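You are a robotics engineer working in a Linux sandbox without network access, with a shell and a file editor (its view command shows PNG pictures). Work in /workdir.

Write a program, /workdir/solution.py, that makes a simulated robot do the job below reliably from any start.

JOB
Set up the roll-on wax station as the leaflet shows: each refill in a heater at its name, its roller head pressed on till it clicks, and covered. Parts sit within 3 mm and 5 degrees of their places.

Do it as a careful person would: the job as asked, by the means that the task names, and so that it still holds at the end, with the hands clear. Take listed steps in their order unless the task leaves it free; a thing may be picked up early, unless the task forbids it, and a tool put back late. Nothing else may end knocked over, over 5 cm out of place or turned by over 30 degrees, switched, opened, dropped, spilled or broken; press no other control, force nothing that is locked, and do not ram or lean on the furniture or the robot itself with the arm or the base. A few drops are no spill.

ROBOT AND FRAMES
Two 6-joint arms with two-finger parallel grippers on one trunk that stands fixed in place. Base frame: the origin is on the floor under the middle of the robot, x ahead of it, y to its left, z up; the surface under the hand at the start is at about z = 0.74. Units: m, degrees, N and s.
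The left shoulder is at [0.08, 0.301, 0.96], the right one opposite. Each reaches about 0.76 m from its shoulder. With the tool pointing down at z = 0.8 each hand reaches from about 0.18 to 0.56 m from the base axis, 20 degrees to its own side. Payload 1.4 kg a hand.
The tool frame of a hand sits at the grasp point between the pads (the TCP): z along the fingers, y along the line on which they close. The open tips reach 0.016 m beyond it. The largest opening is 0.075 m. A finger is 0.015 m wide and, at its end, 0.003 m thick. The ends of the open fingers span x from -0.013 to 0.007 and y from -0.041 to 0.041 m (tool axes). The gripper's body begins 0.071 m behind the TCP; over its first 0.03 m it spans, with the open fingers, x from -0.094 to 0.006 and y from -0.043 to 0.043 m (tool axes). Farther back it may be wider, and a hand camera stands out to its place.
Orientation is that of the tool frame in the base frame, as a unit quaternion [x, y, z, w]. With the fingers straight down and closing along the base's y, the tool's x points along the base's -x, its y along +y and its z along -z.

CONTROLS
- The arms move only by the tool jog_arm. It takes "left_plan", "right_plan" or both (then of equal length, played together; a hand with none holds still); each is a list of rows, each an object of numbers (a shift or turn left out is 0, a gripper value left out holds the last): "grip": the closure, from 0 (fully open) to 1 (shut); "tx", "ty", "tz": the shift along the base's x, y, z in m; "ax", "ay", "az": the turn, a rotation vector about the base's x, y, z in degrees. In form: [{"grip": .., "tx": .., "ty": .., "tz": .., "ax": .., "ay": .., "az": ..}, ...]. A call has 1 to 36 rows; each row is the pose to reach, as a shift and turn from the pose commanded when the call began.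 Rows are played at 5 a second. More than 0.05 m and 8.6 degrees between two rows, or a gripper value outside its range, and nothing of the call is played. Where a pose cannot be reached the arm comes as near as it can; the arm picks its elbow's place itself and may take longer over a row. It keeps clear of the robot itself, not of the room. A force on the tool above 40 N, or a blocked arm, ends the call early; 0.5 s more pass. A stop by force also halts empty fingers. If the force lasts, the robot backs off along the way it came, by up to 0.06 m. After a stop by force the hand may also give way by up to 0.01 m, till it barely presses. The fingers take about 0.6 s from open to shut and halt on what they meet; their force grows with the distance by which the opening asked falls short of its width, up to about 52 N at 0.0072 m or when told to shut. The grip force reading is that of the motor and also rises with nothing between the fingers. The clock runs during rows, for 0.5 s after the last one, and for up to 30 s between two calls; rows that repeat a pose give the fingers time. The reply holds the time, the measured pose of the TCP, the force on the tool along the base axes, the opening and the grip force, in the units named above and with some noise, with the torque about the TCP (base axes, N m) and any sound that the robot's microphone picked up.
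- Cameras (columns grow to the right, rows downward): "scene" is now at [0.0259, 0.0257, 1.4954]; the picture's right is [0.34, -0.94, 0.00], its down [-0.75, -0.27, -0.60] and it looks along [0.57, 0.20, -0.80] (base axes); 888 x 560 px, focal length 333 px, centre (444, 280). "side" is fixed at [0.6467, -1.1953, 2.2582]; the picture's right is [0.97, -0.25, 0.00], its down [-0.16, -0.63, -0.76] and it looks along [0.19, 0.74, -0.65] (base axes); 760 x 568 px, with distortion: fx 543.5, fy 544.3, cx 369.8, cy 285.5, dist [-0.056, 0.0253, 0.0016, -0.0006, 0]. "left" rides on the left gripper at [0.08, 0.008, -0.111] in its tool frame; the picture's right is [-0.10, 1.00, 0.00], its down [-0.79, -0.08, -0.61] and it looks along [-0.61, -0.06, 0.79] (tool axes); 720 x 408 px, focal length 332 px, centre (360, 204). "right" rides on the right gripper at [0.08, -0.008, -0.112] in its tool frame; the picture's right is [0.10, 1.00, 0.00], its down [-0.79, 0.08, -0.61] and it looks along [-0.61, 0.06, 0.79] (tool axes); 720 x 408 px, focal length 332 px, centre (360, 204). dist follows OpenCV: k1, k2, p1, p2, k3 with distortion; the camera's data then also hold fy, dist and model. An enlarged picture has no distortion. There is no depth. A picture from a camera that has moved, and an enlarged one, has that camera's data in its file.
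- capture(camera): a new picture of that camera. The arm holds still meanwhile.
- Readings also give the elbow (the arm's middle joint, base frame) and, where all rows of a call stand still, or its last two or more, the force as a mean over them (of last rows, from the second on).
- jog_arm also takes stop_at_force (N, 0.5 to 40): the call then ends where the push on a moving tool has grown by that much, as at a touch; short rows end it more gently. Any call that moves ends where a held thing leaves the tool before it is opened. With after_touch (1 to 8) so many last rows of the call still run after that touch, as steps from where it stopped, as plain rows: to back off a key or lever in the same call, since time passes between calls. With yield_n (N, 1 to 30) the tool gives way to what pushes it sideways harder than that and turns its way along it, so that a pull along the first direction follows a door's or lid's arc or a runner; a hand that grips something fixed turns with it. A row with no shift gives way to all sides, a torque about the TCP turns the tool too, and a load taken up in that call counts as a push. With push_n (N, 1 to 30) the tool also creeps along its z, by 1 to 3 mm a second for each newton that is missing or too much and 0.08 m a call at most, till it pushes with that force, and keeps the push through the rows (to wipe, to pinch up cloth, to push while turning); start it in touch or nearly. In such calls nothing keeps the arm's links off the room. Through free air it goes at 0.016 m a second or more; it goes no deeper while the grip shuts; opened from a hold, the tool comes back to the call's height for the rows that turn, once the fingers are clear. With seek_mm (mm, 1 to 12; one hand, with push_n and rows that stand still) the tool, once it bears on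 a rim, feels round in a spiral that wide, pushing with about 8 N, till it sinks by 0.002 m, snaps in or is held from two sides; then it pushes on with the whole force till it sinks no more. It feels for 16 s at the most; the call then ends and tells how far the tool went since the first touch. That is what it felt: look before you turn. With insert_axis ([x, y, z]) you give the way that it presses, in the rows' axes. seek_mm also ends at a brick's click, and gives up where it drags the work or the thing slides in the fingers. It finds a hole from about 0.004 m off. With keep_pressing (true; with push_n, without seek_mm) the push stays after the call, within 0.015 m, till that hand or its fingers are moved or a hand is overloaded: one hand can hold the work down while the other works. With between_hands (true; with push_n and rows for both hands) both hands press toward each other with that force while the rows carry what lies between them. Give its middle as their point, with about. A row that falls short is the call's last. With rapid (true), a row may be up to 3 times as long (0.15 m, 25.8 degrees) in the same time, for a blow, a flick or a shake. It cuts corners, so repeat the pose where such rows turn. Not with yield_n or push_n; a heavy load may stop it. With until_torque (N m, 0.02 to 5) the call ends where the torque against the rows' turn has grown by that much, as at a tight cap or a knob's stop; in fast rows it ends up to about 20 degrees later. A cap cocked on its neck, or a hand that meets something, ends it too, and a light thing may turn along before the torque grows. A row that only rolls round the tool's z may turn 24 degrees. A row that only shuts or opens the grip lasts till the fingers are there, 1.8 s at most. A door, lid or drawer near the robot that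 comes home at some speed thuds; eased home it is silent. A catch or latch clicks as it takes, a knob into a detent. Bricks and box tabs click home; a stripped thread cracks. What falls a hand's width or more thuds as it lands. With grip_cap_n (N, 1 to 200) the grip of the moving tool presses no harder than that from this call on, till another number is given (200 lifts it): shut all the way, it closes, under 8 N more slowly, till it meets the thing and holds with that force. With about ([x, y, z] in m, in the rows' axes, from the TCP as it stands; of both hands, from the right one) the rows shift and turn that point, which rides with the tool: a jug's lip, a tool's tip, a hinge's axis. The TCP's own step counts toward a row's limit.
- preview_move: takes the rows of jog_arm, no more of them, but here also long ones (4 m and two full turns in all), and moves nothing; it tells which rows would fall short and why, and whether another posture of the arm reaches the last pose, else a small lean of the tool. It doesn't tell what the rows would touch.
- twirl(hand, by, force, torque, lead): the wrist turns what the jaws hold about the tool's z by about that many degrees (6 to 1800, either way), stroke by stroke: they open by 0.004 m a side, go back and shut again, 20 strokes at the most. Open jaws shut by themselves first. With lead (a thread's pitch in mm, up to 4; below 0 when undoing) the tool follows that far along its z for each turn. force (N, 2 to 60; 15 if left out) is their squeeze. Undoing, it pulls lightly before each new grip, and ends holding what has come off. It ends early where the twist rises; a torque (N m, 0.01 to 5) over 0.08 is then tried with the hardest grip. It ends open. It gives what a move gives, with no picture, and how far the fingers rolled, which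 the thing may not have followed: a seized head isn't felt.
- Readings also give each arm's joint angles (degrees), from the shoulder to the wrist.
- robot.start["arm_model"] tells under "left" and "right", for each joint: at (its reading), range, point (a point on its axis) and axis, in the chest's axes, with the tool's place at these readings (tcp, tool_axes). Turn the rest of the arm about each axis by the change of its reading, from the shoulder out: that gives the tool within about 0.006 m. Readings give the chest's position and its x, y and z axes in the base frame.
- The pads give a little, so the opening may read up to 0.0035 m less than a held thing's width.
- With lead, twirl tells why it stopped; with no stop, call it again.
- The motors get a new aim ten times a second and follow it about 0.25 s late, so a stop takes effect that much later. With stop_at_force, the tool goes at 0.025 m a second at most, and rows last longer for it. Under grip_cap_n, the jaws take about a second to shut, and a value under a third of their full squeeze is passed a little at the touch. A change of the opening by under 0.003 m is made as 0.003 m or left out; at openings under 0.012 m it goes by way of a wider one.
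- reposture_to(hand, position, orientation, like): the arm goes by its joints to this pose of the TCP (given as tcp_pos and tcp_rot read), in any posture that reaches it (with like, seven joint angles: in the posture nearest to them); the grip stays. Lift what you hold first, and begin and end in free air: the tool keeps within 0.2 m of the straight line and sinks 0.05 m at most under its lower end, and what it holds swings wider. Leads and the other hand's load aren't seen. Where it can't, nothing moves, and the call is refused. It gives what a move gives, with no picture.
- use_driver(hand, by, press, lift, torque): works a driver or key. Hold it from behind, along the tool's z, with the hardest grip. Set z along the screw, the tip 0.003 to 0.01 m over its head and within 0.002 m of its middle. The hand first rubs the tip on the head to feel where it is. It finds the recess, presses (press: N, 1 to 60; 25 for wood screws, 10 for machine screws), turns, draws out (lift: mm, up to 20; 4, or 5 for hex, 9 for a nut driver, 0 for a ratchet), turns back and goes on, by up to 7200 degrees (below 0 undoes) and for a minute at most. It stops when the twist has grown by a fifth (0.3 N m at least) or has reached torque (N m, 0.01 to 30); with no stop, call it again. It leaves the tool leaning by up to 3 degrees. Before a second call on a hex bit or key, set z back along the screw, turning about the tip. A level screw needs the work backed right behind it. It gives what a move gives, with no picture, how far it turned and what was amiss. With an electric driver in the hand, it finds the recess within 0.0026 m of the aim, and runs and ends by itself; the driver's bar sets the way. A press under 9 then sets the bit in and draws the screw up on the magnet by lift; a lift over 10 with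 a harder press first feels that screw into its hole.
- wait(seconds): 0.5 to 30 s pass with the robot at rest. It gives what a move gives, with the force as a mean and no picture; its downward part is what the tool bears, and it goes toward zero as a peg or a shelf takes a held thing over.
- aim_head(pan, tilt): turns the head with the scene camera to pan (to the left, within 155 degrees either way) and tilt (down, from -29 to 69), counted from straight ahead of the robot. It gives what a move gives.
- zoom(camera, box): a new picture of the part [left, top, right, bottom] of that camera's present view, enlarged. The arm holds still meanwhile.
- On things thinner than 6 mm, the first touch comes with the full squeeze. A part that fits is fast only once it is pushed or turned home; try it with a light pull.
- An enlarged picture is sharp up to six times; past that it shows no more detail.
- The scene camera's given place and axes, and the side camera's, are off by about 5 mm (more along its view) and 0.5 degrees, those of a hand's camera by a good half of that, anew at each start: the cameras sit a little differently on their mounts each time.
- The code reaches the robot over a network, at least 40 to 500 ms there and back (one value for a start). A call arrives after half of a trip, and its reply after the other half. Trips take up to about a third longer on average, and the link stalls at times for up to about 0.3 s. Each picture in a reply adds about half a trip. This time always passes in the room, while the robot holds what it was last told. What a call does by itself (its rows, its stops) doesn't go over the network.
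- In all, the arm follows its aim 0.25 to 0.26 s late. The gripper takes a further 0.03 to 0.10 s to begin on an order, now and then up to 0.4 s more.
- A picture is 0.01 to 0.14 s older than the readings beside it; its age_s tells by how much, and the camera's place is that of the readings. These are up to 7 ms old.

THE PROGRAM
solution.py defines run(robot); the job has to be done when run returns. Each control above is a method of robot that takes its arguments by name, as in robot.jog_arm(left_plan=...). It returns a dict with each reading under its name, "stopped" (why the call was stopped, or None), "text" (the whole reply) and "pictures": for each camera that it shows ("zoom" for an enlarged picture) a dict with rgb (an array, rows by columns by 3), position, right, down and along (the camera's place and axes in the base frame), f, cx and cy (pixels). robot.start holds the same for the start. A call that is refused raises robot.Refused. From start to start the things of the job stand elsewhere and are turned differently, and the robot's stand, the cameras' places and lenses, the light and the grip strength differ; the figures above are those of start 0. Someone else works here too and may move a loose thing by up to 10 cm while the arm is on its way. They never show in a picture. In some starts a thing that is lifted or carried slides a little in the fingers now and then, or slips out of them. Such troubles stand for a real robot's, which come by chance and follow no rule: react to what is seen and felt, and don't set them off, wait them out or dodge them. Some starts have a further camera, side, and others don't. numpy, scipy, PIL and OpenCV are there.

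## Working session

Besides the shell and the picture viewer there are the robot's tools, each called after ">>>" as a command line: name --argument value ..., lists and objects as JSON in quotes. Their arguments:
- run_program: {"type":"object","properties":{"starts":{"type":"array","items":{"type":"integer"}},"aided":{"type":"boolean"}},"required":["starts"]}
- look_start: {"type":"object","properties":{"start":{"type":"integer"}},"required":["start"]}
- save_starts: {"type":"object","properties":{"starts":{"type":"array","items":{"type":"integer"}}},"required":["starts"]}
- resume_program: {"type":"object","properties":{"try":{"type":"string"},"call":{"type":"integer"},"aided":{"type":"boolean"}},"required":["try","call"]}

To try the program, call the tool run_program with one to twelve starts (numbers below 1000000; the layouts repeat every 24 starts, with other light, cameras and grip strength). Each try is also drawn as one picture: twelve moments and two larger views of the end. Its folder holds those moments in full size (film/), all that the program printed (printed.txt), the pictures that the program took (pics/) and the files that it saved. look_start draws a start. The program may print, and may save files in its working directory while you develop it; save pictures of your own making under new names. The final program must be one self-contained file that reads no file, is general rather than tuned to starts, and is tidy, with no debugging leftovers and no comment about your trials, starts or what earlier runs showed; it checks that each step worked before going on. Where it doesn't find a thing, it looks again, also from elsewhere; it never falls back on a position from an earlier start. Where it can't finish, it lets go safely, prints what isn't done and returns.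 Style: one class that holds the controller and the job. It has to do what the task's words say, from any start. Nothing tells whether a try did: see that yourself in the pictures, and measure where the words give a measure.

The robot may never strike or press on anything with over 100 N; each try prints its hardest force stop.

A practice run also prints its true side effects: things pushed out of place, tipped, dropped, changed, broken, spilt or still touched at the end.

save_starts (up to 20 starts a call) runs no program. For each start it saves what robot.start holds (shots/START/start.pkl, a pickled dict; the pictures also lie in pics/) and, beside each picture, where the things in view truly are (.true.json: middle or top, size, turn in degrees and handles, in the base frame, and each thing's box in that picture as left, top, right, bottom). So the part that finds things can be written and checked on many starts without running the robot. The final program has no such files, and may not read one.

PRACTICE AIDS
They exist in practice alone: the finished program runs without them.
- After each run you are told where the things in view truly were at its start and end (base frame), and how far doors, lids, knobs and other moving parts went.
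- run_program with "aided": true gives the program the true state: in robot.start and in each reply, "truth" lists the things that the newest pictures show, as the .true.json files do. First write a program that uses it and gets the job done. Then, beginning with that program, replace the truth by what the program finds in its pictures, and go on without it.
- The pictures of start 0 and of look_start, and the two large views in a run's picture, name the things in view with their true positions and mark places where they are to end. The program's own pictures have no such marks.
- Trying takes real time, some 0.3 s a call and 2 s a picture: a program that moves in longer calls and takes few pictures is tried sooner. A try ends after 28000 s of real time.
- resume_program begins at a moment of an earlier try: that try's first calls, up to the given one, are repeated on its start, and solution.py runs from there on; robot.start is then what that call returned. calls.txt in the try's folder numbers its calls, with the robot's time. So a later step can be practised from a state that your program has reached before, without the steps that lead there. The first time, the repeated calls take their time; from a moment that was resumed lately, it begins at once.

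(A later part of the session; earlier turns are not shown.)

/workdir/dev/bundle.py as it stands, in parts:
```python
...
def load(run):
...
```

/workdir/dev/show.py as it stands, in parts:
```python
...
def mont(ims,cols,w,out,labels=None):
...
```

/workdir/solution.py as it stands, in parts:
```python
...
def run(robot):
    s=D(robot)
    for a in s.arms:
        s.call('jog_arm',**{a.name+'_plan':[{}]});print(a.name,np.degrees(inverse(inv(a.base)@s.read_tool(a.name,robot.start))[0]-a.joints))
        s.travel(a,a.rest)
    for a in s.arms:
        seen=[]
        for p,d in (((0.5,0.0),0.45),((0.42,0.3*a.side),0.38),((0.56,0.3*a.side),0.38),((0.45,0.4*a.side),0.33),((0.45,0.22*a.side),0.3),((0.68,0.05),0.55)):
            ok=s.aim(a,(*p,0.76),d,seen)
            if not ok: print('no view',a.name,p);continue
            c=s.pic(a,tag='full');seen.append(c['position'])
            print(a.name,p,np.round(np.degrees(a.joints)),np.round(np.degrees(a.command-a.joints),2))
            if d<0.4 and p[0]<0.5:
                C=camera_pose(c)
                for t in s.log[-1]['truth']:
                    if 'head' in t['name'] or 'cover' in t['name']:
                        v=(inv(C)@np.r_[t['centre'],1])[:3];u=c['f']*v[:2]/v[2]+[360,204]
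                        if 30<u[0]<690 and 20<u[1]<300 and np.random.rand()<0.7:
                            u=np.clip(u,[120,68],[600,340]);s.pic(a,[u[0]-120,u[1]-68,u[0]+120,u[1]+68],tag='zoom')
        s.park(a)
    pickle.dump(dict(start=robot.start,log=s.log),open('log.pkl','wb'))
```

>>> run_program --starts '[1]' --aided true

```text
start 1: the program ran to its end; ended at 64 s after 32 calls; force stops 0; side effects: none; picture: runs/009_start1/film.png
truly, at the start (base frame, m): wax heater dock middle [0.543, -0.067, 0.759], turned -1.0 degrees; heater sleeve middle [0.465, 0.336, 0.798], turned -57.0 degrees; honey wax refill middle [0.573, -0.293, 0.807], turned -77.0 degrees; roller cover middle [0.407, 0.356, 0.757], turned 77.0 degrees; heater sleeve middle [0.51, 0.22, 0.798], turned 14.0 degrees; rose wax refill middle [0.549, -0.369, 0.807], turned 121.0 degrees; roller cover middle [0.418, 0.238, 0.76], turned 80.0 degrees; heater sleeve middle [0.691, 0.293, 0.769], turned 101.0 degrees; aloe wax refill middle [0.553, -0.456, 0.807], turned -101.0 degrees; roller cover middle [0.415, 0.117, 0.76], turned -29.0 degrees; wide roller head middle [0.442, -0.473, 0.759], turned 30.0 degrees; medium roller head middle [0.455, -0.328, 0.759], turned 51.0 degrees; narrow roller head middle [0.403, -0.41, 0.753], turned -38.0 degrees; left wax station board middle [0.516, 0.211, 0.744], turned -89.0 degrees; right wax station board middle [0.539, -0.388, 0.748], turned -77.0 degrees
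truly, at the end (base frame, m): wax heater dock middle [0.543, -0.067, 0.759], turned -1.0 degrees; heater sleeve middle [0.465, 0.336, 0.798], turned -57.0 degrees; honey wax refill middle [0.573, -0.293, 0.807], turned -77.0 degrees; roller cover middle [0.407, 0.356, 0.757], turned 77.0 degrees; heater sleeve middle [0.51, 0.22, 0.798], turned 14.0 degrees; rose wax refill middle [0.549, -0.369, 0.807], turned 121.0 degrees; roller cover middle [0.418, 0.238, 0.76], turned 80.0 degrees; heater sleeve middle [0.691, 0.293, 0.769], turned 101.0 degrees; aloe wax refill middle [0.553, -0.456, 0.807], turned -101.0 degrees; roller cover middle [0.415, 0.117, 0.76], turned -29.0 degrees; wide roller head middle [0.442, -0.473, 0.759], turned 30.0 degrees; medium roller head middle [0.455, -0.328, 0.759], turned 51.0 degrees; narrow roller head middle [0.403, -0.41, 0.753], turned -38.0 degrees; right wax station board middle [0.539, -0.388, 0.748], turned -77.0 degrees; left wax station board middle [0.516, 0.211, 0.744], turned -89.0 degrees
left [-0.02423803 -0.0097086   0.01172028 -0.00224118  0.00039553  0.02423589]
right [-9.61477735e-03 -1.91056752e-02  2.09005357e-02 -1.99774855e-03
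  7.11688660e-05  9.61665441e-03]
left (0.5, 0.0) [-28.  24. -27.  -8.  -7.   3.] [-0.4   0.65 -0.46  0.42 -0.35  0.42]
left (0.42, 0.3) [  1.  11.  -0. -13.   3. -44.] [ 0.31 -1.    0.59 -0.47  0.44 -0.29]
left (0.56, 0.3) [ -6.  40. -42.  -8.  12. -98.] [-0.44  0.95 -0.96  0.88  0.67 -0.15]
left (0.45, 0.4) [  27.   28.  -11.  -18.  -12. -110.] [ 0.25 -0.6  -0.35 -0.03 -0.45 -0.25]
no view left (0.45, 0.22)
left (0.68, 0.05) [ -48.   36.  -47.  -14.   41. -103.] [-0.25  0.72 -0.93  0.3   0.74 -0.01]
right (0.5, 0.0) [ 28.  24. -26.  -8.   6.  -3.] [ 0.21  0.88 -1.1   0.75  0.55 -0.34]
right (0.42, -0.3) [ -1.  10.  -0. -13.  -3.  45.] [-0.21 -0.53  0.44 -0.47 -0.75  0.33]
right (0.56, -0.3) [  6.  40. -42.  -8. -13.  98.] [ 0.32  1.12 -0.99  0.18 -0.72  0.56]
right (0.45, -0.4) [-16.  24.  -7. -21.  -0. 100.] [-0.29 -0.89  0.48 -0.54  0.7   0.46]
no view right (0.45, -0.22)
right (0.68, 0.05) [ 64.  43. -41. -20. -57.  86.] [ 0.28  0.68 -0.1  -0.49 -0.58 -0.14]
```

```bash
cd /workdir; python3 - <<'E'
import pickle,sys
sys.path.insert(0,'dev')
from show import *
L=pickle.load(open('runs/009_start1/log.pkl','rb'))['log']
mont([l['pic']['rgb'] for l in L if l['tag']=='full'][:9],3,480,'/tmp/g.png')
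print(len(L))
E
```

```text
16
```

View /tmp/g.png

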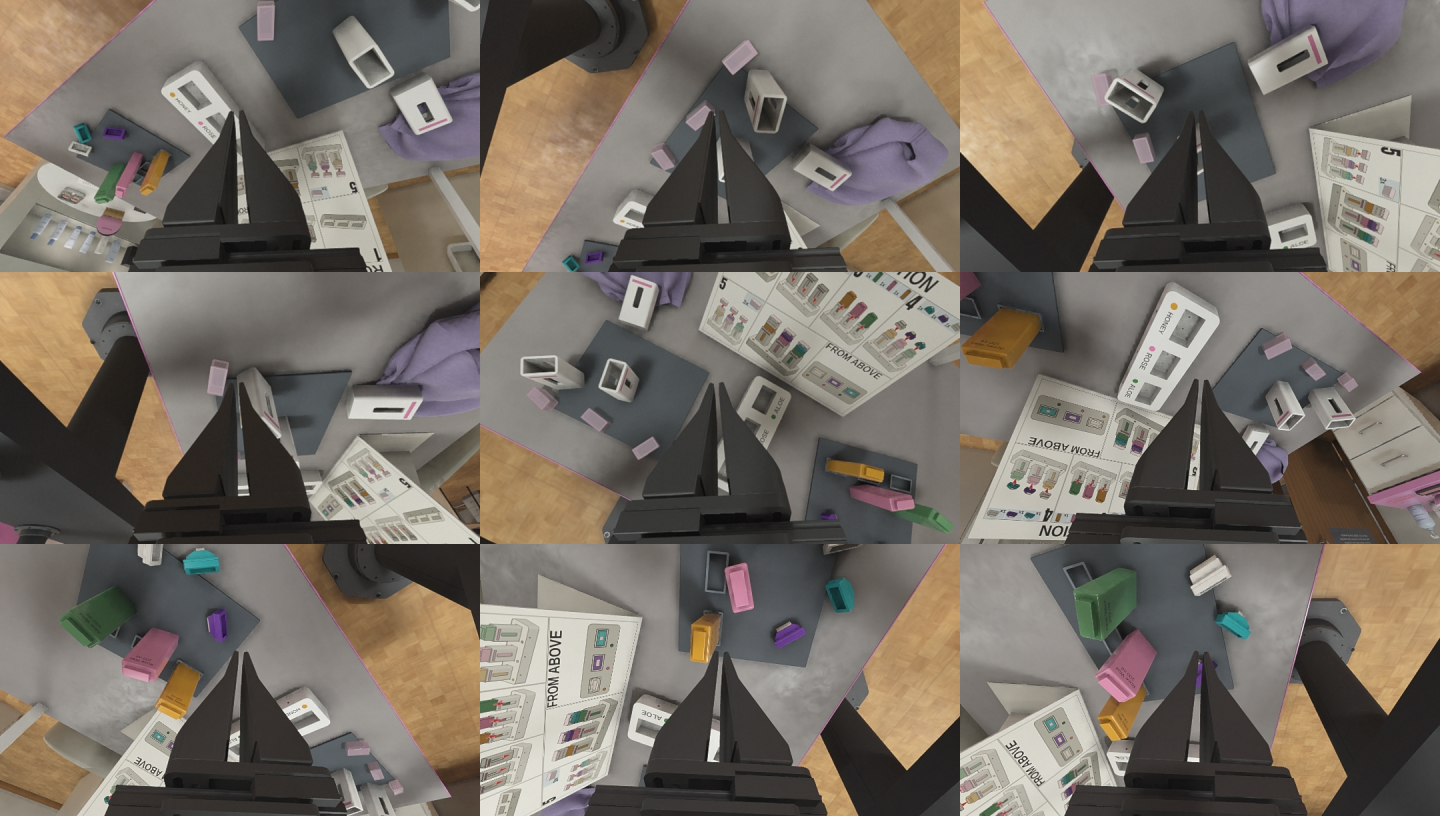

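```bash
cd /workdir; sed -i 's/print(a.name,p,np.round(np.degrees(a.joints)).*$/pass/; s/;print(a.name,np.degrees(inverse.*$//; s/print(.no view.,a.name,p);continue/continue/; s/((0.45,0.22\*a.side),0.3)/((0.42,0.2*a.side),0.35)/' solution.py; cp solution.py dev/collect_survey.py
```

```text
(no output)
```

>>> run_program --starts '[0,2,3,4,5,30,31,32,33,34,35]' --aided true

```text
start 0: the program ran to its end; ended at 62 s after 41 calls; force stops 0; side effects: none; picture: runs/010_start0/film.png
truly, at the start (base frame, m): wax heater dock middle [0.486, 0.042, 0.759], turned -8.0 degrees; heater sleeve middle [0.493, 0.363, 0.798], turned -71.0 degrees; honey wax refill middle [0.501, -0.137, 0.807], turned -88.0 degrees; roller cover middle [0.362, 0.498, 0.76], turned -136.0 degrees; heater sleeve middle [0.39, 0.268, 0.798], turned -162.0 degrees; rose wax refill middle [0.547, -0.212, 0.807], turned -93.0 degrees; roller cover middle [0.36, 0.444, 0.76], turned 39.0 degrees; heater sleeve middle [0.581, 0.348, 0.798], turned 172.0 degrees; aloe wax refill middle [0.491, -0.288, 0.807], turned -84.0 degrees; roller cover middle [0.413, 0.35, 0.76], turned -91.0 degrees; wide roller head middle [0.343, -0.241, 0.751], turned 76.0 degrees; medium roller head middle [0.395, -0.14, 0.759], turned 75.0 degrees; narrow roller head middle [0.451, -0.196, 0.759], turned 83.0 degrees; right wax station board middle [0.492, -0.209, 0.748], turned -93.0 degrees; left wax station board middle [0.475, 0.403, 0.744], turned -80.0 degrees
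truly, at the end (base frame, m): wax heater dock middle [0.486, 0.042, 0.759], turned -8.0 degrees; heater sleeve middle [0.493, 0.363, 0.798], turned -71.0 degrees; honey wax refill middle [0.501, -0.137, 0.807], turned -88.0 degrees; roller cover middle [0.362, 0.498, 0.76], turned -136.0 degrees; heater sleeve middle [0.39, 0.268, 0.798], turned -162.0 degrees; rose wax refill middle [0.547, -0.212, 0.807], turned -93.0 degrees; roller cover middle [0.36, 0.444, 0.76], turned 39.0 degrees; heater sleeve middle [0.581, 0.348, 0.798], turned 172.0 degrees; aloe wax refill middle [0.491, -0.288, 0.807], turned -84.0 degrees; roller cover middle [0.413, 0.35, 0.76], turned -91.0 degrees; wide roller head middle [0.343, -0.241, 0.751], turned 76.0 degrees; medium roller head middle [0.395, -0.14, 0.759], turned 75.0 degrees; narrow roller head middle [0.451, -0.196, 0.759], turned 83.0 degrees; left wax station board middle [0.475, 0.403, 0.744], turned -80.0 degrees; right wax station board middle [0.492, -0.209, 0.748], turned -93.0 degrees

start 2: the program ran to its end; ended at 65 s after 44 calls; force stops 0; side effects: none; picture: runs/010_start2/film.png
truly, at the start (base frame, m): wax heater dock middle [0.456, 0.041, 0.759], turned 42.0 degrees; heater sleeve middle [0.389, 0.237, 0.798], turned -24.0 degrees; honey wax refill middle [0.566, -0.245, 0.807], turned 81.0 degrees; roller cover middle [0.513, 0.43, 0.76], turned -30.0 degrees; heater sleeve middle [0.288, 0.374, 0.757], turned 116.0 degrees; rose wax refill middle [0.525, -0.319, 0.807], turned -99.0 degrees; roller cover middle [0.393, 0.322, 0.76], turned 127.0 degrees; heater sleeve middle [0.522, 0.237, 0.798], turned -29.0 degrees; aloe wax refill middle [0.468, -0.363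, 0.807], turned 165.0 degrees; roller cover middle [0.451, 0.237, 0.76], turned -84.0 degrees; wide roller head middle [0.362, -0.366, 0.759], turned 53.0 degrees; medium roller head middle [0.448, -0.245, 0.759], turned -179.0 degrees; narrow roller head middle [0.347, -0.292, 0.757], turned 172.0 degrees; left wax station board middle [0.491, 0.327, 0.744], turned -84.0 degrees; right wax station board middle [0.471, -0.311, 0.748], turned -99.0 degrees
truly, at the end (base frame, m): wax heater dock middle [0.456, 0.041, 0.759], turned 42.0 degrees; heater sleeve middle [0.389, 0.237, 0.798], turned -24.0 degrees; honey wax refill middle [0.566, -0.245, 0.807], turned 81.0 degrees; roller cover middle [0.513, 0.43, 0.76], turned -30.0 degrees; heater sleeve middle [0.288, 0.374, 0.757], turned 116.0 degrees; rose wax refill middle [0.525, -0.319, 0.807], turned -99.0 degrees; roller cover middle [0.393, 0.322, 0.76], turned 127.0 degrees; heater sleeve middle [0.522, 0.237, 0.798], turned -29.0 degrees; aloe wax refill middle [0.468, -0.363, 0.807], turned 165.0 degrees; roller cover middle [0.451, 0.237, 0.76], turned -84.0 degrees; wide roller head middle [0.362, -0.366, 0.759], turned 53.0 degrees; medium roller head middle [0.448, -0.245, 0.759], turned -179.0 degrees; narrow roller head middle [0.347, -0.292, 0.757], turned 172.0 degrees; right wax station board middle [0.471, -0.311, 0.748], turned -99.0 degrees; left wax station board middle [0.491, 0.327, 0.744], turned -84.0 degrees

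start 3: the program ran to its end; ended at 54 s after 43 calls; force stops 0; side effects: none; picture: runs/010_start3/film.png
truly, at the start (base frame, m): wax heater dock middle [0.535, -0.019, 0.759], turned -155.0 degrees; heater sleeve middle [0.628, 0.374, 0.798], turned -54.0 degrees; honey wax refill middle [0.584, -0.233, 0.807], turned -94.0 degrees; roller cover middle [0.455, 0.42, 0.76], turned -126.0 degrees; heater sleeve middle [0.334, 0.305, 0.757], turned 96.0 degrees; rose wax refill middle [0.578, -0.318, 0.807], turned -94.0 degrees; roller cover middle [0.51, 0.283, 0.76], turned -175.0 degrees; heater sleeve middle [0.53, 0.344, 0.798], turned 80.0 degrees; aloe wax refill middle [0.526, -0.355, 0.807], turned -123.0 degrees; roller cover middle [0.45, 0.191, 0.76], turned 10.0 degrees; wide roller head middle [0.394, -0.382, 0.753], turned -100.0 degrees; medium roller head middle [0.479, -0.226, 0.763], turned -94.0 degrees; narrow roller head middle [0.433, -0.283, 0.759], turned 87.0 degrees; right wax station board middle [0.523, -0.314, 0.748], turned -94.0 degrees
truly, at the end (base frame, m): wax heater dock middle [0.535, -0.019, 0.759], turned -155.0 degrees; heater sleeve middle [0.628, 0.374, 0.798], turned -54.0 degrees; honey wax refill middle [0.584, -0.233, 0.807], turned -94.0 degrees; roller cover middle [0.455, 0.42, 0.76], turned -126.0 degrees; heater sleeve middle [0.334, 0.305, 0.757], turned 96.0 degrees; rose wax refill middle [0.578, -0.318, 0.807], turned -94.0 degrees; roller cover middle [0.51, 0.283, 0.76], turned -175.0 degrees; heater sleeve middle [0.53, 0.344, 0.798], turned 80.0 degrees; aloe wax refill middle [0.526, -0.355, 0.807], turned -123.0 degrees; roller cover middle [0.45, 0.191, 0.76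], turned 10.0 degrees; wide roller head middle [0.394, -0.382, 0.753], turned -100.0 degrees; medium roller head middle [0.479, -0.226, 0.763], turned -94.0 degrees; narrow roller head middle [0.433, -0.283, 0.759], turned 87.0 degrees; right wax station board middle [0.523, -0.314, 0.748], turned -94.0 degrees; left wax station board middle [0.53, 0.289, 0.744], turned -88.0 degrees

start 4: the program ran to its end; ended at 66 s after 41 calls; force stops 0; side effects: none; picture: runs/010_start4/film.png
truly, at the start (base frame, m): wax heater dock middle [0.499, -0.119, 0.759], turned -178.0 degrees; heater sleeve middle [0.625, 0.108, 0.757], turned -82.0 degrees; honey wax refill middle [0.537, -0.275, 0.807], turned -90.0 degrees; roller cover middle [0.377, 0.262, 0.76], turned -77.0 degrees; heater sleeve middle [0.546, 0.2, 0.798], turned -153.0 degrees; rose wax refill middle [0.537, -0.36, 0.807], turned -90.0 degrees; roller cover middle [0.449, 0.169, 0.76], turned 71.0 degrees; heater sleeve middle [0.47, 0.283, 0.798], turned 1.0 degrees; aloe wax refill middle [0.484, -0.411, 0.807], turned 157.0 degrees; roller cover middle [0.358, 0.131, 0.76], turned -44.0 degrees; wide roller head middle [0.377, -0.472, 0.759], turned 21.0 degrees; medium roller head middle [0.457, -0.287, 0.759], turned -11.0 degrees; narrow roller head middle [0.33, -0.283, 0.751], turned -121.0 degrees; left wax station board middle [0.447, 0.195, 0.744], turned -94.0 degrees; right wax station board middle [0.482, -0.36, 0.748], turned -90.0 degrees
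truly, at the end (base frame, m): wax heater dock middle [0.499, -0.119, 0.759], turned -178.0 degrees; heater sleeve middle [0.625, 0.108, 0.757], turned -82.0 degrees; honey wax refill middle [0.537, -0.275, 0.807], turned -90.0 degrees; roller cover middle [0.377, 0.262, 0.76], turned -77.0 degrees; heater sleeve middle [0.546, 0.2, 0.798], turned -153.0 degrees; rose wax refill middle [0.537, -0.36, 0.807], turned -90.0 degrees; roller cover middle [0.449, 0.169, 0.76], turned 71.0 degrees; heater sleeve middle [0.47, 0.283, 0.798], turned 1.0 degrees; aloe wax refill middle [0.484, -0.411, 0.807], turned 157.0 degrees; roller cover middle [0.358, 0.131, 0.76], turned -44.0 degrees; wide roller head middle [0.377, -0.472, 0.759], turned 21.0 degrees; medium roller head middle [0.457, -0.287, 0.759], turned -11.0 degrees; narrow roller head middle [0.33, -0.283, 0.751], turned -121.0 degrees; right wax station board middle [0.482, -0.36, 0.748], turned -90.0 degrees; left wax station board middle [0.447, 0.195, 0.744], turned -94.0 degrees

start 5: the program ran to its end; ended at 56 s after 35 calls; force stops 0; side effects: none; picture: runs/010_start5/film.png
truly, at the start (base frame, m): wax heater dock middle [0.551, -0.092, 0.759], turned -150.0 degrees; heater sleeve middle [0.507, 0.356, 0.798], turned -10.0 degrees; honey wax refill middle [0.609, -0.293, 0.807], turned -89.0 degrees; roller cover middle [0.561, 0.292, 0.76], turned 100.0 degrees; heater sleeve middle [0.581, 0.145, 0.798], turned 104.0 degrees; rose wax refill middle [0.565, -0.349, 0.807], turned 11.0 degrees; roller cover middle [0.492, 0.253, 0.76], turned -8.0 degrees; heater sleeve middle [0.504, 0.111, 0.798], turned 142.0 degrees; aloe wax refill middle [0.611, -0.463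, 0.807], turned -89.0 degrees; roller cover middle [0.455, 0.204, 0.757], turned 168.0 degrees; wide roller head middle [0.552, -0.435, 0.759], turned 126.0 degrees; medium roller head middle [0.504, -0.295, 0.763], turned -89.0 degrees; narrow roller head middle [0.458, -0.344, 0.759], turned 101.0 degrees; right wax station board middle [0.555, -0.379, 0.748], turned -89.0 degrees; left wax station board middle [0.584, 0.221, 0.744], turned -92.0 degrees
truly, at the end (base frame, m): wax heater dock middle [0.551, -0.092, 0.759], turned -150.0 degrees; heater sleeve middle [0.507, 0.356, 0.798], turned -10.0 degrees; honey wax refill middle [0.609, -0.293, 0.807], turned -89.0 degrees; roller cover middle [0.561, 0.292, 0.76], turned 100.0 degrees; heater sleeve middle [0.581, 0.145, 0.798], turned 104.0 degrees; rose wax refill middle [0.565, -0.349, 0.807], turned 11.0 degrees; roller cover middle [0.492, 0.253, 0.76], turned -8.0 degrees; heater sleeve middle [0.504, 0.111, 0.798], turned 142.0 degrees; aloe wax refill middle [0.611, -0.463, 0.807], turned -89.0 degrees; roller cover middle [0.455, 0.204, 0.757], turned 168.0 degrees; wide roller head middle [0.552, -0.435, 0.759], turned 126.0 degrees; medium roller head middle [0.504, -0.295, 0.763], turned -89.0 degrees; narrow roller head middle [0.458, -0.344, 0.759], turned 101.0 degrees; right wax station board middle [0.555, -0.379, 0.748], turned -89.0 degrees
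truly, parts that move: pink mailer front wall turns from 90 (shut) to 0 (open) degrees: 0 at the start, 0 to 0 on the way, 0 at the end; pink mailer right front ear turns from 90 (shut) to 0 (open) degrees: -0 at the start, -0 to -0 on the way, -0 at the end

start 30: the program ran to its end; ended at 66 s after 42 calls; force stops 0; side effects: none; picture: runs/010_start30/film.png
truly, at the start (base frame, m): wax heater dock middle [0.469, -0.094, 0.759], turned -163.0 degrees; heater sleeve middle [0.634, 0.122, 0.757], turned -100.0 degrees; honey wax refill middle [0.534, -0.289, 0.807], turned -92.0 degrees; roller cover middle [0.397, 0.279, 0.76], turned -134.0 degrees; heater sleeve middle [0.511, 0.242, 0.798], turned 0.0 degrees; rose wax refill middle [0.531, -0.373, 0.807], turned -92.0 degrees; roller cover middle [0.428, 0.196, 0.76], turned 116.0 degrees; heater sleeve middle [0.522, 0.152, 0.798], turned 69.0 degrees; aloe wax refill middle [0.529, -0.458, 0.807], turned -92.0 degrees; roller cover middle [0.361, 0.169, 0.76], turned -158.0 degrees; wide roller head middle [0.367, -0.453, 0.759], turned 76.0 degrees; medium roller head middle [0.47, -0.287, 0.759], turned -68.0 degrees; narrow roller head middle [0.462, -0.433, 0.759], turned -79.0 degrees; right wax station board middle [0.476, -0.372, 0.748], turned -92.0 degrees; left wax station board middle [0.488, 0.271, 0.744], turned -98.0 degrees
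truly, at the end (base frame, m): wax heater dock middle [0.469, -0.094, 0.759], turned -163.0 degrees; heater sleeve middle [0.634, 0.122, 0.757], turned -100.0 degrees; honey wax refill middle [0.534, -0.289, 0.807], turned -92.0 degrees; roller cover middle [0.397, 0.279, 0.76], turned -134.0 degrees; heater sleeve middle [0.511, 0.242, 0.798], turned 0.0 degrees; rose wax refill middle [0.531, -0.373, 0.807], turned -92.0 degrees; roller cover middle [0.428, 0.196, 0.76], turned 116.0 degrees; heater sleeve middle [0.522, 0.152, 0.798], turned 69.0 degrees; aloe wax refill middle [0.529, -0.458, 0.807], turned -92.0 degrees; roller cover middle [0.361, 0.169, 0.76], turned -158.0 degrees; wide roller head middle [0.367, -0.453, 0.759], turned 76.0 degrees; medium roller head middle [0.47, -0.287, 0.759], turned -68.0 degrees; narrow roller head middle [0.462, -0.433, 0.759], turned -79.0 degrees; right wax station board middle [0.476, -0.372, 0.748], turned -92.0 degrees; left wax station board middle [0.488, 0.271, 0.744], turned -98.0 degrees

start 31: the program ran to its end; ended at 59 s after 43 calls; force stops 0; side effects: none; picture: runs/010_start31/film.png
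truly, at the start (base frame, m): wax heater dock middle [0.536, -0.015, 0.759], turned 10.0 degrees; heater sleeve middle [0.626, 0.47, 0.798], turned 23.0 degrees; honey wax refill middle [0.555, -0.19, 0.807], turned -87.0 degrees; roller cover middle [0.398, 0.379, 0.758], turned -55.0 degrees; heater sleeve middle [0.54, 0.415, 0.798], turned 148.0 degrees; rose wax refill middle [0.56, -0.275, 0.807], turned -87.0 degrees; roller cover middle [0.449, 0.306, 0.76], turned -18.0 degrees; heater sleeve middle [0.562, 0.256, 0.798], turned -105.0 degrees; aloe wax refill middle [0.565, -0.36, 0.807], turned -87.0 degrees; roller cover middle [0.407, 0.231, 0.757], turned 4.0 degrees; wide roller head middle [0.423, -0.345, 0.759], turned -6.0 degrees; medium roller head middle [0.514, -0.231, 0.759], turned 94.0 degrees; narrow roller head middle [0.455, -0.281, 0.763], turned -87.0 degrees; left wax station board middle [0.529, 0.333, 0.744], turned -85.0 degrees; right wax station board middle [0.505, -0.278, 0.748], turned -87.0 degrees
truly, at the end (base frame, m): wax heater dock middle [0.536, -0.015, 0.759], turned 10.0 degrees; heater sleeve middle [0.626, 0.47, 0.798], turned 23.0 degrees; honey wax refill middle [0.555, -0.19, 0.807], turned -87.0 degrees; roller cover middle [0.398, 0.379, 0.758], turned -55.0 degrees; heater sleeve middle [0.54, 0.415, 0.798], turned 148.0 degrees; rose wax refill middle [0.56, -0.275, 0.807], turned -87.0 degrees; roller cover middle [0.449, 0.306, 0.76], turned -18.0 degrees; heater sleeve middle [0.562, 0.256, 0.798], turned -105.0 degrees; aloe wax refill middle [0.565, -0.36, 0.807], turned -87.0 degrees; roller cover middle [0.407, 0.231, 0.757], turned 4.0 degrees; wide roller head middle [0.423, -0.345, 0.759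], turned -6.0 degrees; medium roller head middle [0.514, -0.231, 0.759], turned 94.0 degrees; narrow roller head middle [0.455, -0.281, 0.763], turned -87.0 degrees; left wax station board middle [0.529, 0.333, 0.744], turned -85.0 degrees; right wax station board middle [0.505, -0.278, 0.748], turned -87.0 degrees

start 32: the program ran to its end; ended at 68 s after 41 calls; force stops 0; side effects: none; picture: runs/010_start32/film.png
truly, at the start (base frame, m): wax heater dock middle [0.504, 0.03, 0.759], turned 95.0 degrees; heater sleeve middle [0.588, 0.424, 0.798], turned -62.0 degrees; honey wax refill middle [0.546, -0.174, 0.807], turned -91.0 degrees; roller cover middle [0.459, 0.409, 0.76], turned -117.0 degrees; heater sleeve middle [0.344, 0.351, 0.795], turned 42.0 degrees; rose wax refill middle [0.544, -0.259, 0.807], turned -91.0 degrees; roller cover middle [0.478, 0.341, 0.76], turned 80.0 degrees; heater sleeve middle [0.473, 0.25, 0.798], turned -143.0 degrees; aloe wax refill middle [0.493, -0.365, 0.807], turned 97.0 degrees; roller cover middle [0.388, 0.201, 0.76], turned 9.0 degrees; wide roller head middle [0.418, -0.282, 0.759], turned 151.0 degrees; medium roller head middle [0.46, -0.18, 0.759], turned 100.0 degrees; narrow roller head middle [0.337, -0.219, 0.751], turned -179.0 degrees; right wax station board middle [0.489, -0.259, 0.748], turned -91.0 degrees; left wax station board middle [0.483, 0.325, 0.744], turned -87.0 degrees
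truly, at the end (base frame, m): wax heater dock middle [0.504, 0.03, 0.759], turned 95.0 degrees; heater sleeve middle [0.588, 0.424, 0.798], turned -62.0 degrees; honey wax refill middle [0.546, -0.174, 0.807], turned -91.0 degrees; roller cover middle [0.459, 0.409, 0.76], turned -117.0 degrees; heater sleeve middle [0.344, 0.351, 0.795], turned 42.0 degrees; rose wax refill middle [0.544, -0.259, 0.807], turned -91.0 degrees; roller cover middle [0.478, 0.341, 0.76], turned 80.0 degrees; heater sleeve middle [0.473, 0.25, 0.798], turned -143.0 degrees; aloe wax refill middle [0.493, -0.365, 0.807], turned 97.0 degrees; roller cover middle [0.388, 0.201, 0.76], turned 9.0 degrees; wide roller head middle [0.418, -0.282, 0.759], turned 151.0 degrees; medium roller head middle [0.46, -0.18, 0.759], turned 100.0 degrees; narrow roller head middle [0.337, -0.219, 0.751], turned -179.0 degrees; left wax station board middle [0.483, 0.325, 0.744], turned -87.0 degrees; right wax station board middle [0.489, -0.259, 0.748], turned -91.0 degrees

start 33: the program ran to its end; ended at 67 s after 39 calls; force stops 0; side effects: none; picture: runs/010_start33/film.png
truly, at the start (base frame, m): wax heater dock middle [0.536, -0.023, 0.759], turned -171.0 degrees; heater sleeve middle [0.603, 0.405, 0.798], turned -87.0 degrees; honey wax refill middle [0.605, -0.179, 0.807], turned -94.0 degrees; roller cover middle [0.469, 0.456, 0.758], turned -147.0 degrees; heater sleeve middle [0.548, 0.323, 0.798], turned -68.0 degrees; rose wax refill middle [0.555, -0.254, 0.807], turned -6.0 degrees; roller cover middle [0.461, 0.358, 0.76], turned 5.0 degrees; heater sleeve middle [0.456, 0.204, 0.798], turned -94.0 degrees; aloe wax refill middle [0.623, -0.368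, 0.807], turned 83.0 degrees; roller cover middle [0.538, 0.244, 0.76], turned -10.0 degrees; wide roller head middle [0.459, -0.345, 0.759], turned -161.0 degrees; medium roller head middle [0.437, -0.181, 0.759], turned -74.0 degrees; narrow roller head middle [0.396, -0.277, 0.751], turned 109.0 degrees; right wax station board middle [0.544, -0.26, 0.748], turned -94.0 degrees; left wax station board middle [0.553, 0.317, 0.744], turned -87.0 degrees
truly, at the end (base frame, m): wax heater dock middle [0.536, -0.023, 0.759], turned -171.0 degrees; heater sleeve middle [0.603, 0.405, 0.798], turned -87.0 degrees; honey wax refill middle [0.605, -0.179, 0.807], turned -94.0 degrees; roller cover middle [0.469, 0.456, 0.758], turned -147.0 degrees; heater sleeve middle [0.548, 0.323, 0.798], turned -68.0 degrees; rose wax refill middle [0.555, -0.254, 0.807], turned -6.0 degrees; roller cover middle [0.461, 0.358, 0.76], turned 5.0 degrees; heater sleeve middle [0.456, 0.204, 0.798], turned -94.0 degrees; aloe wax refill middle [0.623, -0.368, 0.807], turned 83.0 degrees; roller cover middle [0.538, 0.244, 0.76], turned -10.0 degrees; wide roller head middle [0.459, -0.345, 0.759], turned -161.0 degrees; medium roller head middle [0.437, -0.181, 0.759], turned -74.0 degrees; narrow roller head middle [0.396, -0.277, 0.751], turned 109.0 degrees; left wax station board middle [0.553, 0.317, 0.744], turned -87.0 degrees; right wax station board middle [0.544, -0.26, 0.748], turned -94.0 degrees

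start 34: the program ran to its end; ended at 55 s after 39 calls; force stops 0; side effects: none; picture: runs/010_start34/film.png
truly, at the start (base frame, m): wax heater dock middle [0.486, -0.137, 0.759], turned 17.0 degrees; heater sleeve middle [0.63, 0.266, 0.798], turned 156.0 degrees; honey wax refill middle [0.553, -0.337, 0.807], turned 141.0 degrees; roller cover middle [0.488, 0.305, 0.757], turned 132.0 degrees; heater sleeve middle [0.623, 0.202, 0.798], turned 162.0 degrees; rose wax refill middle [0.606, -0.408, 0.807], turned -87.0 degrees; roller cover middle [0.504, 0.187, 0.76], turned -2.0 degrees; heater sleeve middle [0.49, 0.117, 0.798], turned -136.0 degrees; aloe wax refill middle [0.566, -0.435, 0.807], turned 88.0 degrees; roller cover middle [0.409, 0.106, 0.757], turned 44.0 degrees; wide roller head middle [0.426, -0.481, 0.756], turned -138.0 degrees; medium roller head middle [0.496, -0.329, 0.763], turned -87.0 degrees; narrow roller head middle [0.395, -0.405, 0.751], turned 105.0 degrees; right wax station board middle [0.551, -0.411, 0.748], turned -87.0 degrees
truly, at the end (base frame, m): wax heater dock middle [0.486, -0.137, 0.759], turned 17.0 degrees; heater sleeve middle [0.63, 0.266, 0.798], turned 156.0 degrees; honey wax refill middle [0.553, -0.337, 0.807], turned 141.0 degrees; roller cover middle [0.488, 0.305, 0.757], turned 132.0 degrees; heater sleeve middle [0.623, 0.202, 0.798], turned 162.0 degrees; rose wax refill middle [0.606, -0.408, 0.807], turned -87.0 degrees; roller cover middle [0.504, 0.187, 0.76], turned -2.0 degrees; heater sleeve middle [0.49, 0.117, 0.798], turned -136.0 degrees; aloe wax refill middle [0.566, -0.435, 0.807], turned 88.0 degrees; roller cover middle [0.409, 0.106, 0.757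], turned 44.0 degrees; wide roller head middle [0.426, -0.481, 0.756], turned -138.0 degrees; medium roller head middle [0.496, -0.329, 0.763], turned -87.0 degrees; narrow roller head middle [0.395, -0.405, 0.751], turned 105.0 degrees; right wax station board middle [0.551, -0.411, 0.748], turned -87.0 degrees

start 35: the program ran to its end; ended at 61 s after 42 calls; force stops 0; side effects: none; picture: runs/010_start35/film.png
truly, at the start (base frame, m): wax heater dock middle [0.448, 0.007, 0.759], turned -155.0 degrees; heater sleeve middle [0.622, 0.239, 0.795], turned 51.0 degrees; honey wax refill middle [0.552, -0.221, 0.807], turned -91.0 degrees; roller cover middle [0.367, 0.416, 0.757], turned 157.0 degrees; heater sleeve middle [0.485, 0.281, 0.798], turned 90.0 degrees; rose wax refill middle [0.507, -0.307, 0.807], turned -59.0 degrees; roller cover middle [0.437, 0.275, 0.76], turned -87.0 degrees; heater sleeve middle [0.375, 0.241, 0.798], turned 37.0 degrees; aloe wax refill middle [0.474, -0.389, 0.807], turned 128.0 degrees; roller cover middle [0.436, 0.166, 0.76], turned -151.0 degrees; wide roller head middle [0.359, -0.357, 0.751], turned 89.0 degrees; medium roller head middle [0.337, -0.278, 0.751], turned -46.0 degrees; narrow roller head middle [0.431, -0.308, 0.759], turned -1.0 degrees; left wax station board middle [0.487, 0.277, 0.744], turned -87.0 degrees; right wax station board middle [0.496, -0.306, 0.748], turned -91.0 degrees
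truly, at the end (base frame, m): wax heater dock middle [0.448, 0.007, 0.759], turned -155.0 degrees; heater sleeve middle [0.622, 0.239, 0.795], turned 51.0 degrees; honey wax refill middle [0.552, -0.221, 0.807], turned -91.0 degrees; roller cover middle [0.367, 0.416, 0.757], turned 157.0 degrees; heater sleeve middle [0.485, 0.281, 0.798], turned 90.0 degrees; rose wax refill middle [0.507, -0.307, 0.807], turned -59.0 degrees; roller cover middle [0.437, 0.275, 0.76], turned -87.0 degrees; heater sleeve middle [0.375, 0.241, 0.798], turned 37.0 degrees; aloe wax refill middle [0.474, -0.389, 0.807], turned 128.0 degrees; roller cover middle [0.436, 0.166, 0.76], turned -151.0 degrees; wide roller head middle [0.359, -0.357, 0.751], turned 89.0 degrees; medium roller head middle [0.337, -0.278, 0.751], turned -46.0 degrees; narrow roller head middle [0.431, -0.308, 0.759], turned -1.0 degrees; right wax station board middle [0.496, -0.306, 0.748], turned -91.0 degrees; left wax station board middle [0.487, 0.277, 0.744], turned -87.0 degrees
```

```bash
cd /workdir; ls src runs; python3 - <<'E'
import pickle,sys
sys.path.insert(0,'dev')
from show import *
ims=[];lab=[]
for s in (0,2,3,4,5,30,31,32,33,34,35):
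    L=pickle.load(open(f'runs/010_start{s}/log.pkl','rb'))['log']
    F=[l for l in L if l['tag']=='full']
    names=set(t['name'] for l in L for t in l['truth'])
    print(s,len(F),[n for n in names if not any(k in n for k in ('wax','sleeve','roller'))])
    ims.append(F[2]['pic']['rgb']);lab.append(s)
L=pickle.load(open(f'runs/010_start5/log.pkl','rb'))['log']
ims.append([l for l in L if l['tag']=='full' and l['cam']=='right'][2]['pic']['rgb']);lab.append('5r')
mont(ims,3,450,'/tmp/g.png',lab)
E
```

```text
runs:
002_start0
004_start0
005_start0
005_start27
006_start0
006_start27
007_start0
008_start0
009_start1
010_start0
010_start2
010_start3
010_start30
010_start31
010_start32
010_start33
010_start34
010_start35
010_start4
010_start5

src:
a_geometry.py
b_arm.py
f_motion.py
0 12 ['purple spa shorts']
2 12 ['folded spa shorts', 'purple spa shorts']
3 12 ['purple spa shorts']
4 12 ['folded spa shorts', 'purple spa shorts']
5 12 ['pink mailer right front ear', 'gift goods board', 'pink mailer front wall', 'purple spa shorts']
30 12 ['purple spa shorts']
31 12 ['purple spa shorts']
32 12 ['purple spa shorts']
33 12 ['purple spa shorts']
34 12 ['purple spa shorts']
35 12 ['purple spa shorts']
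```

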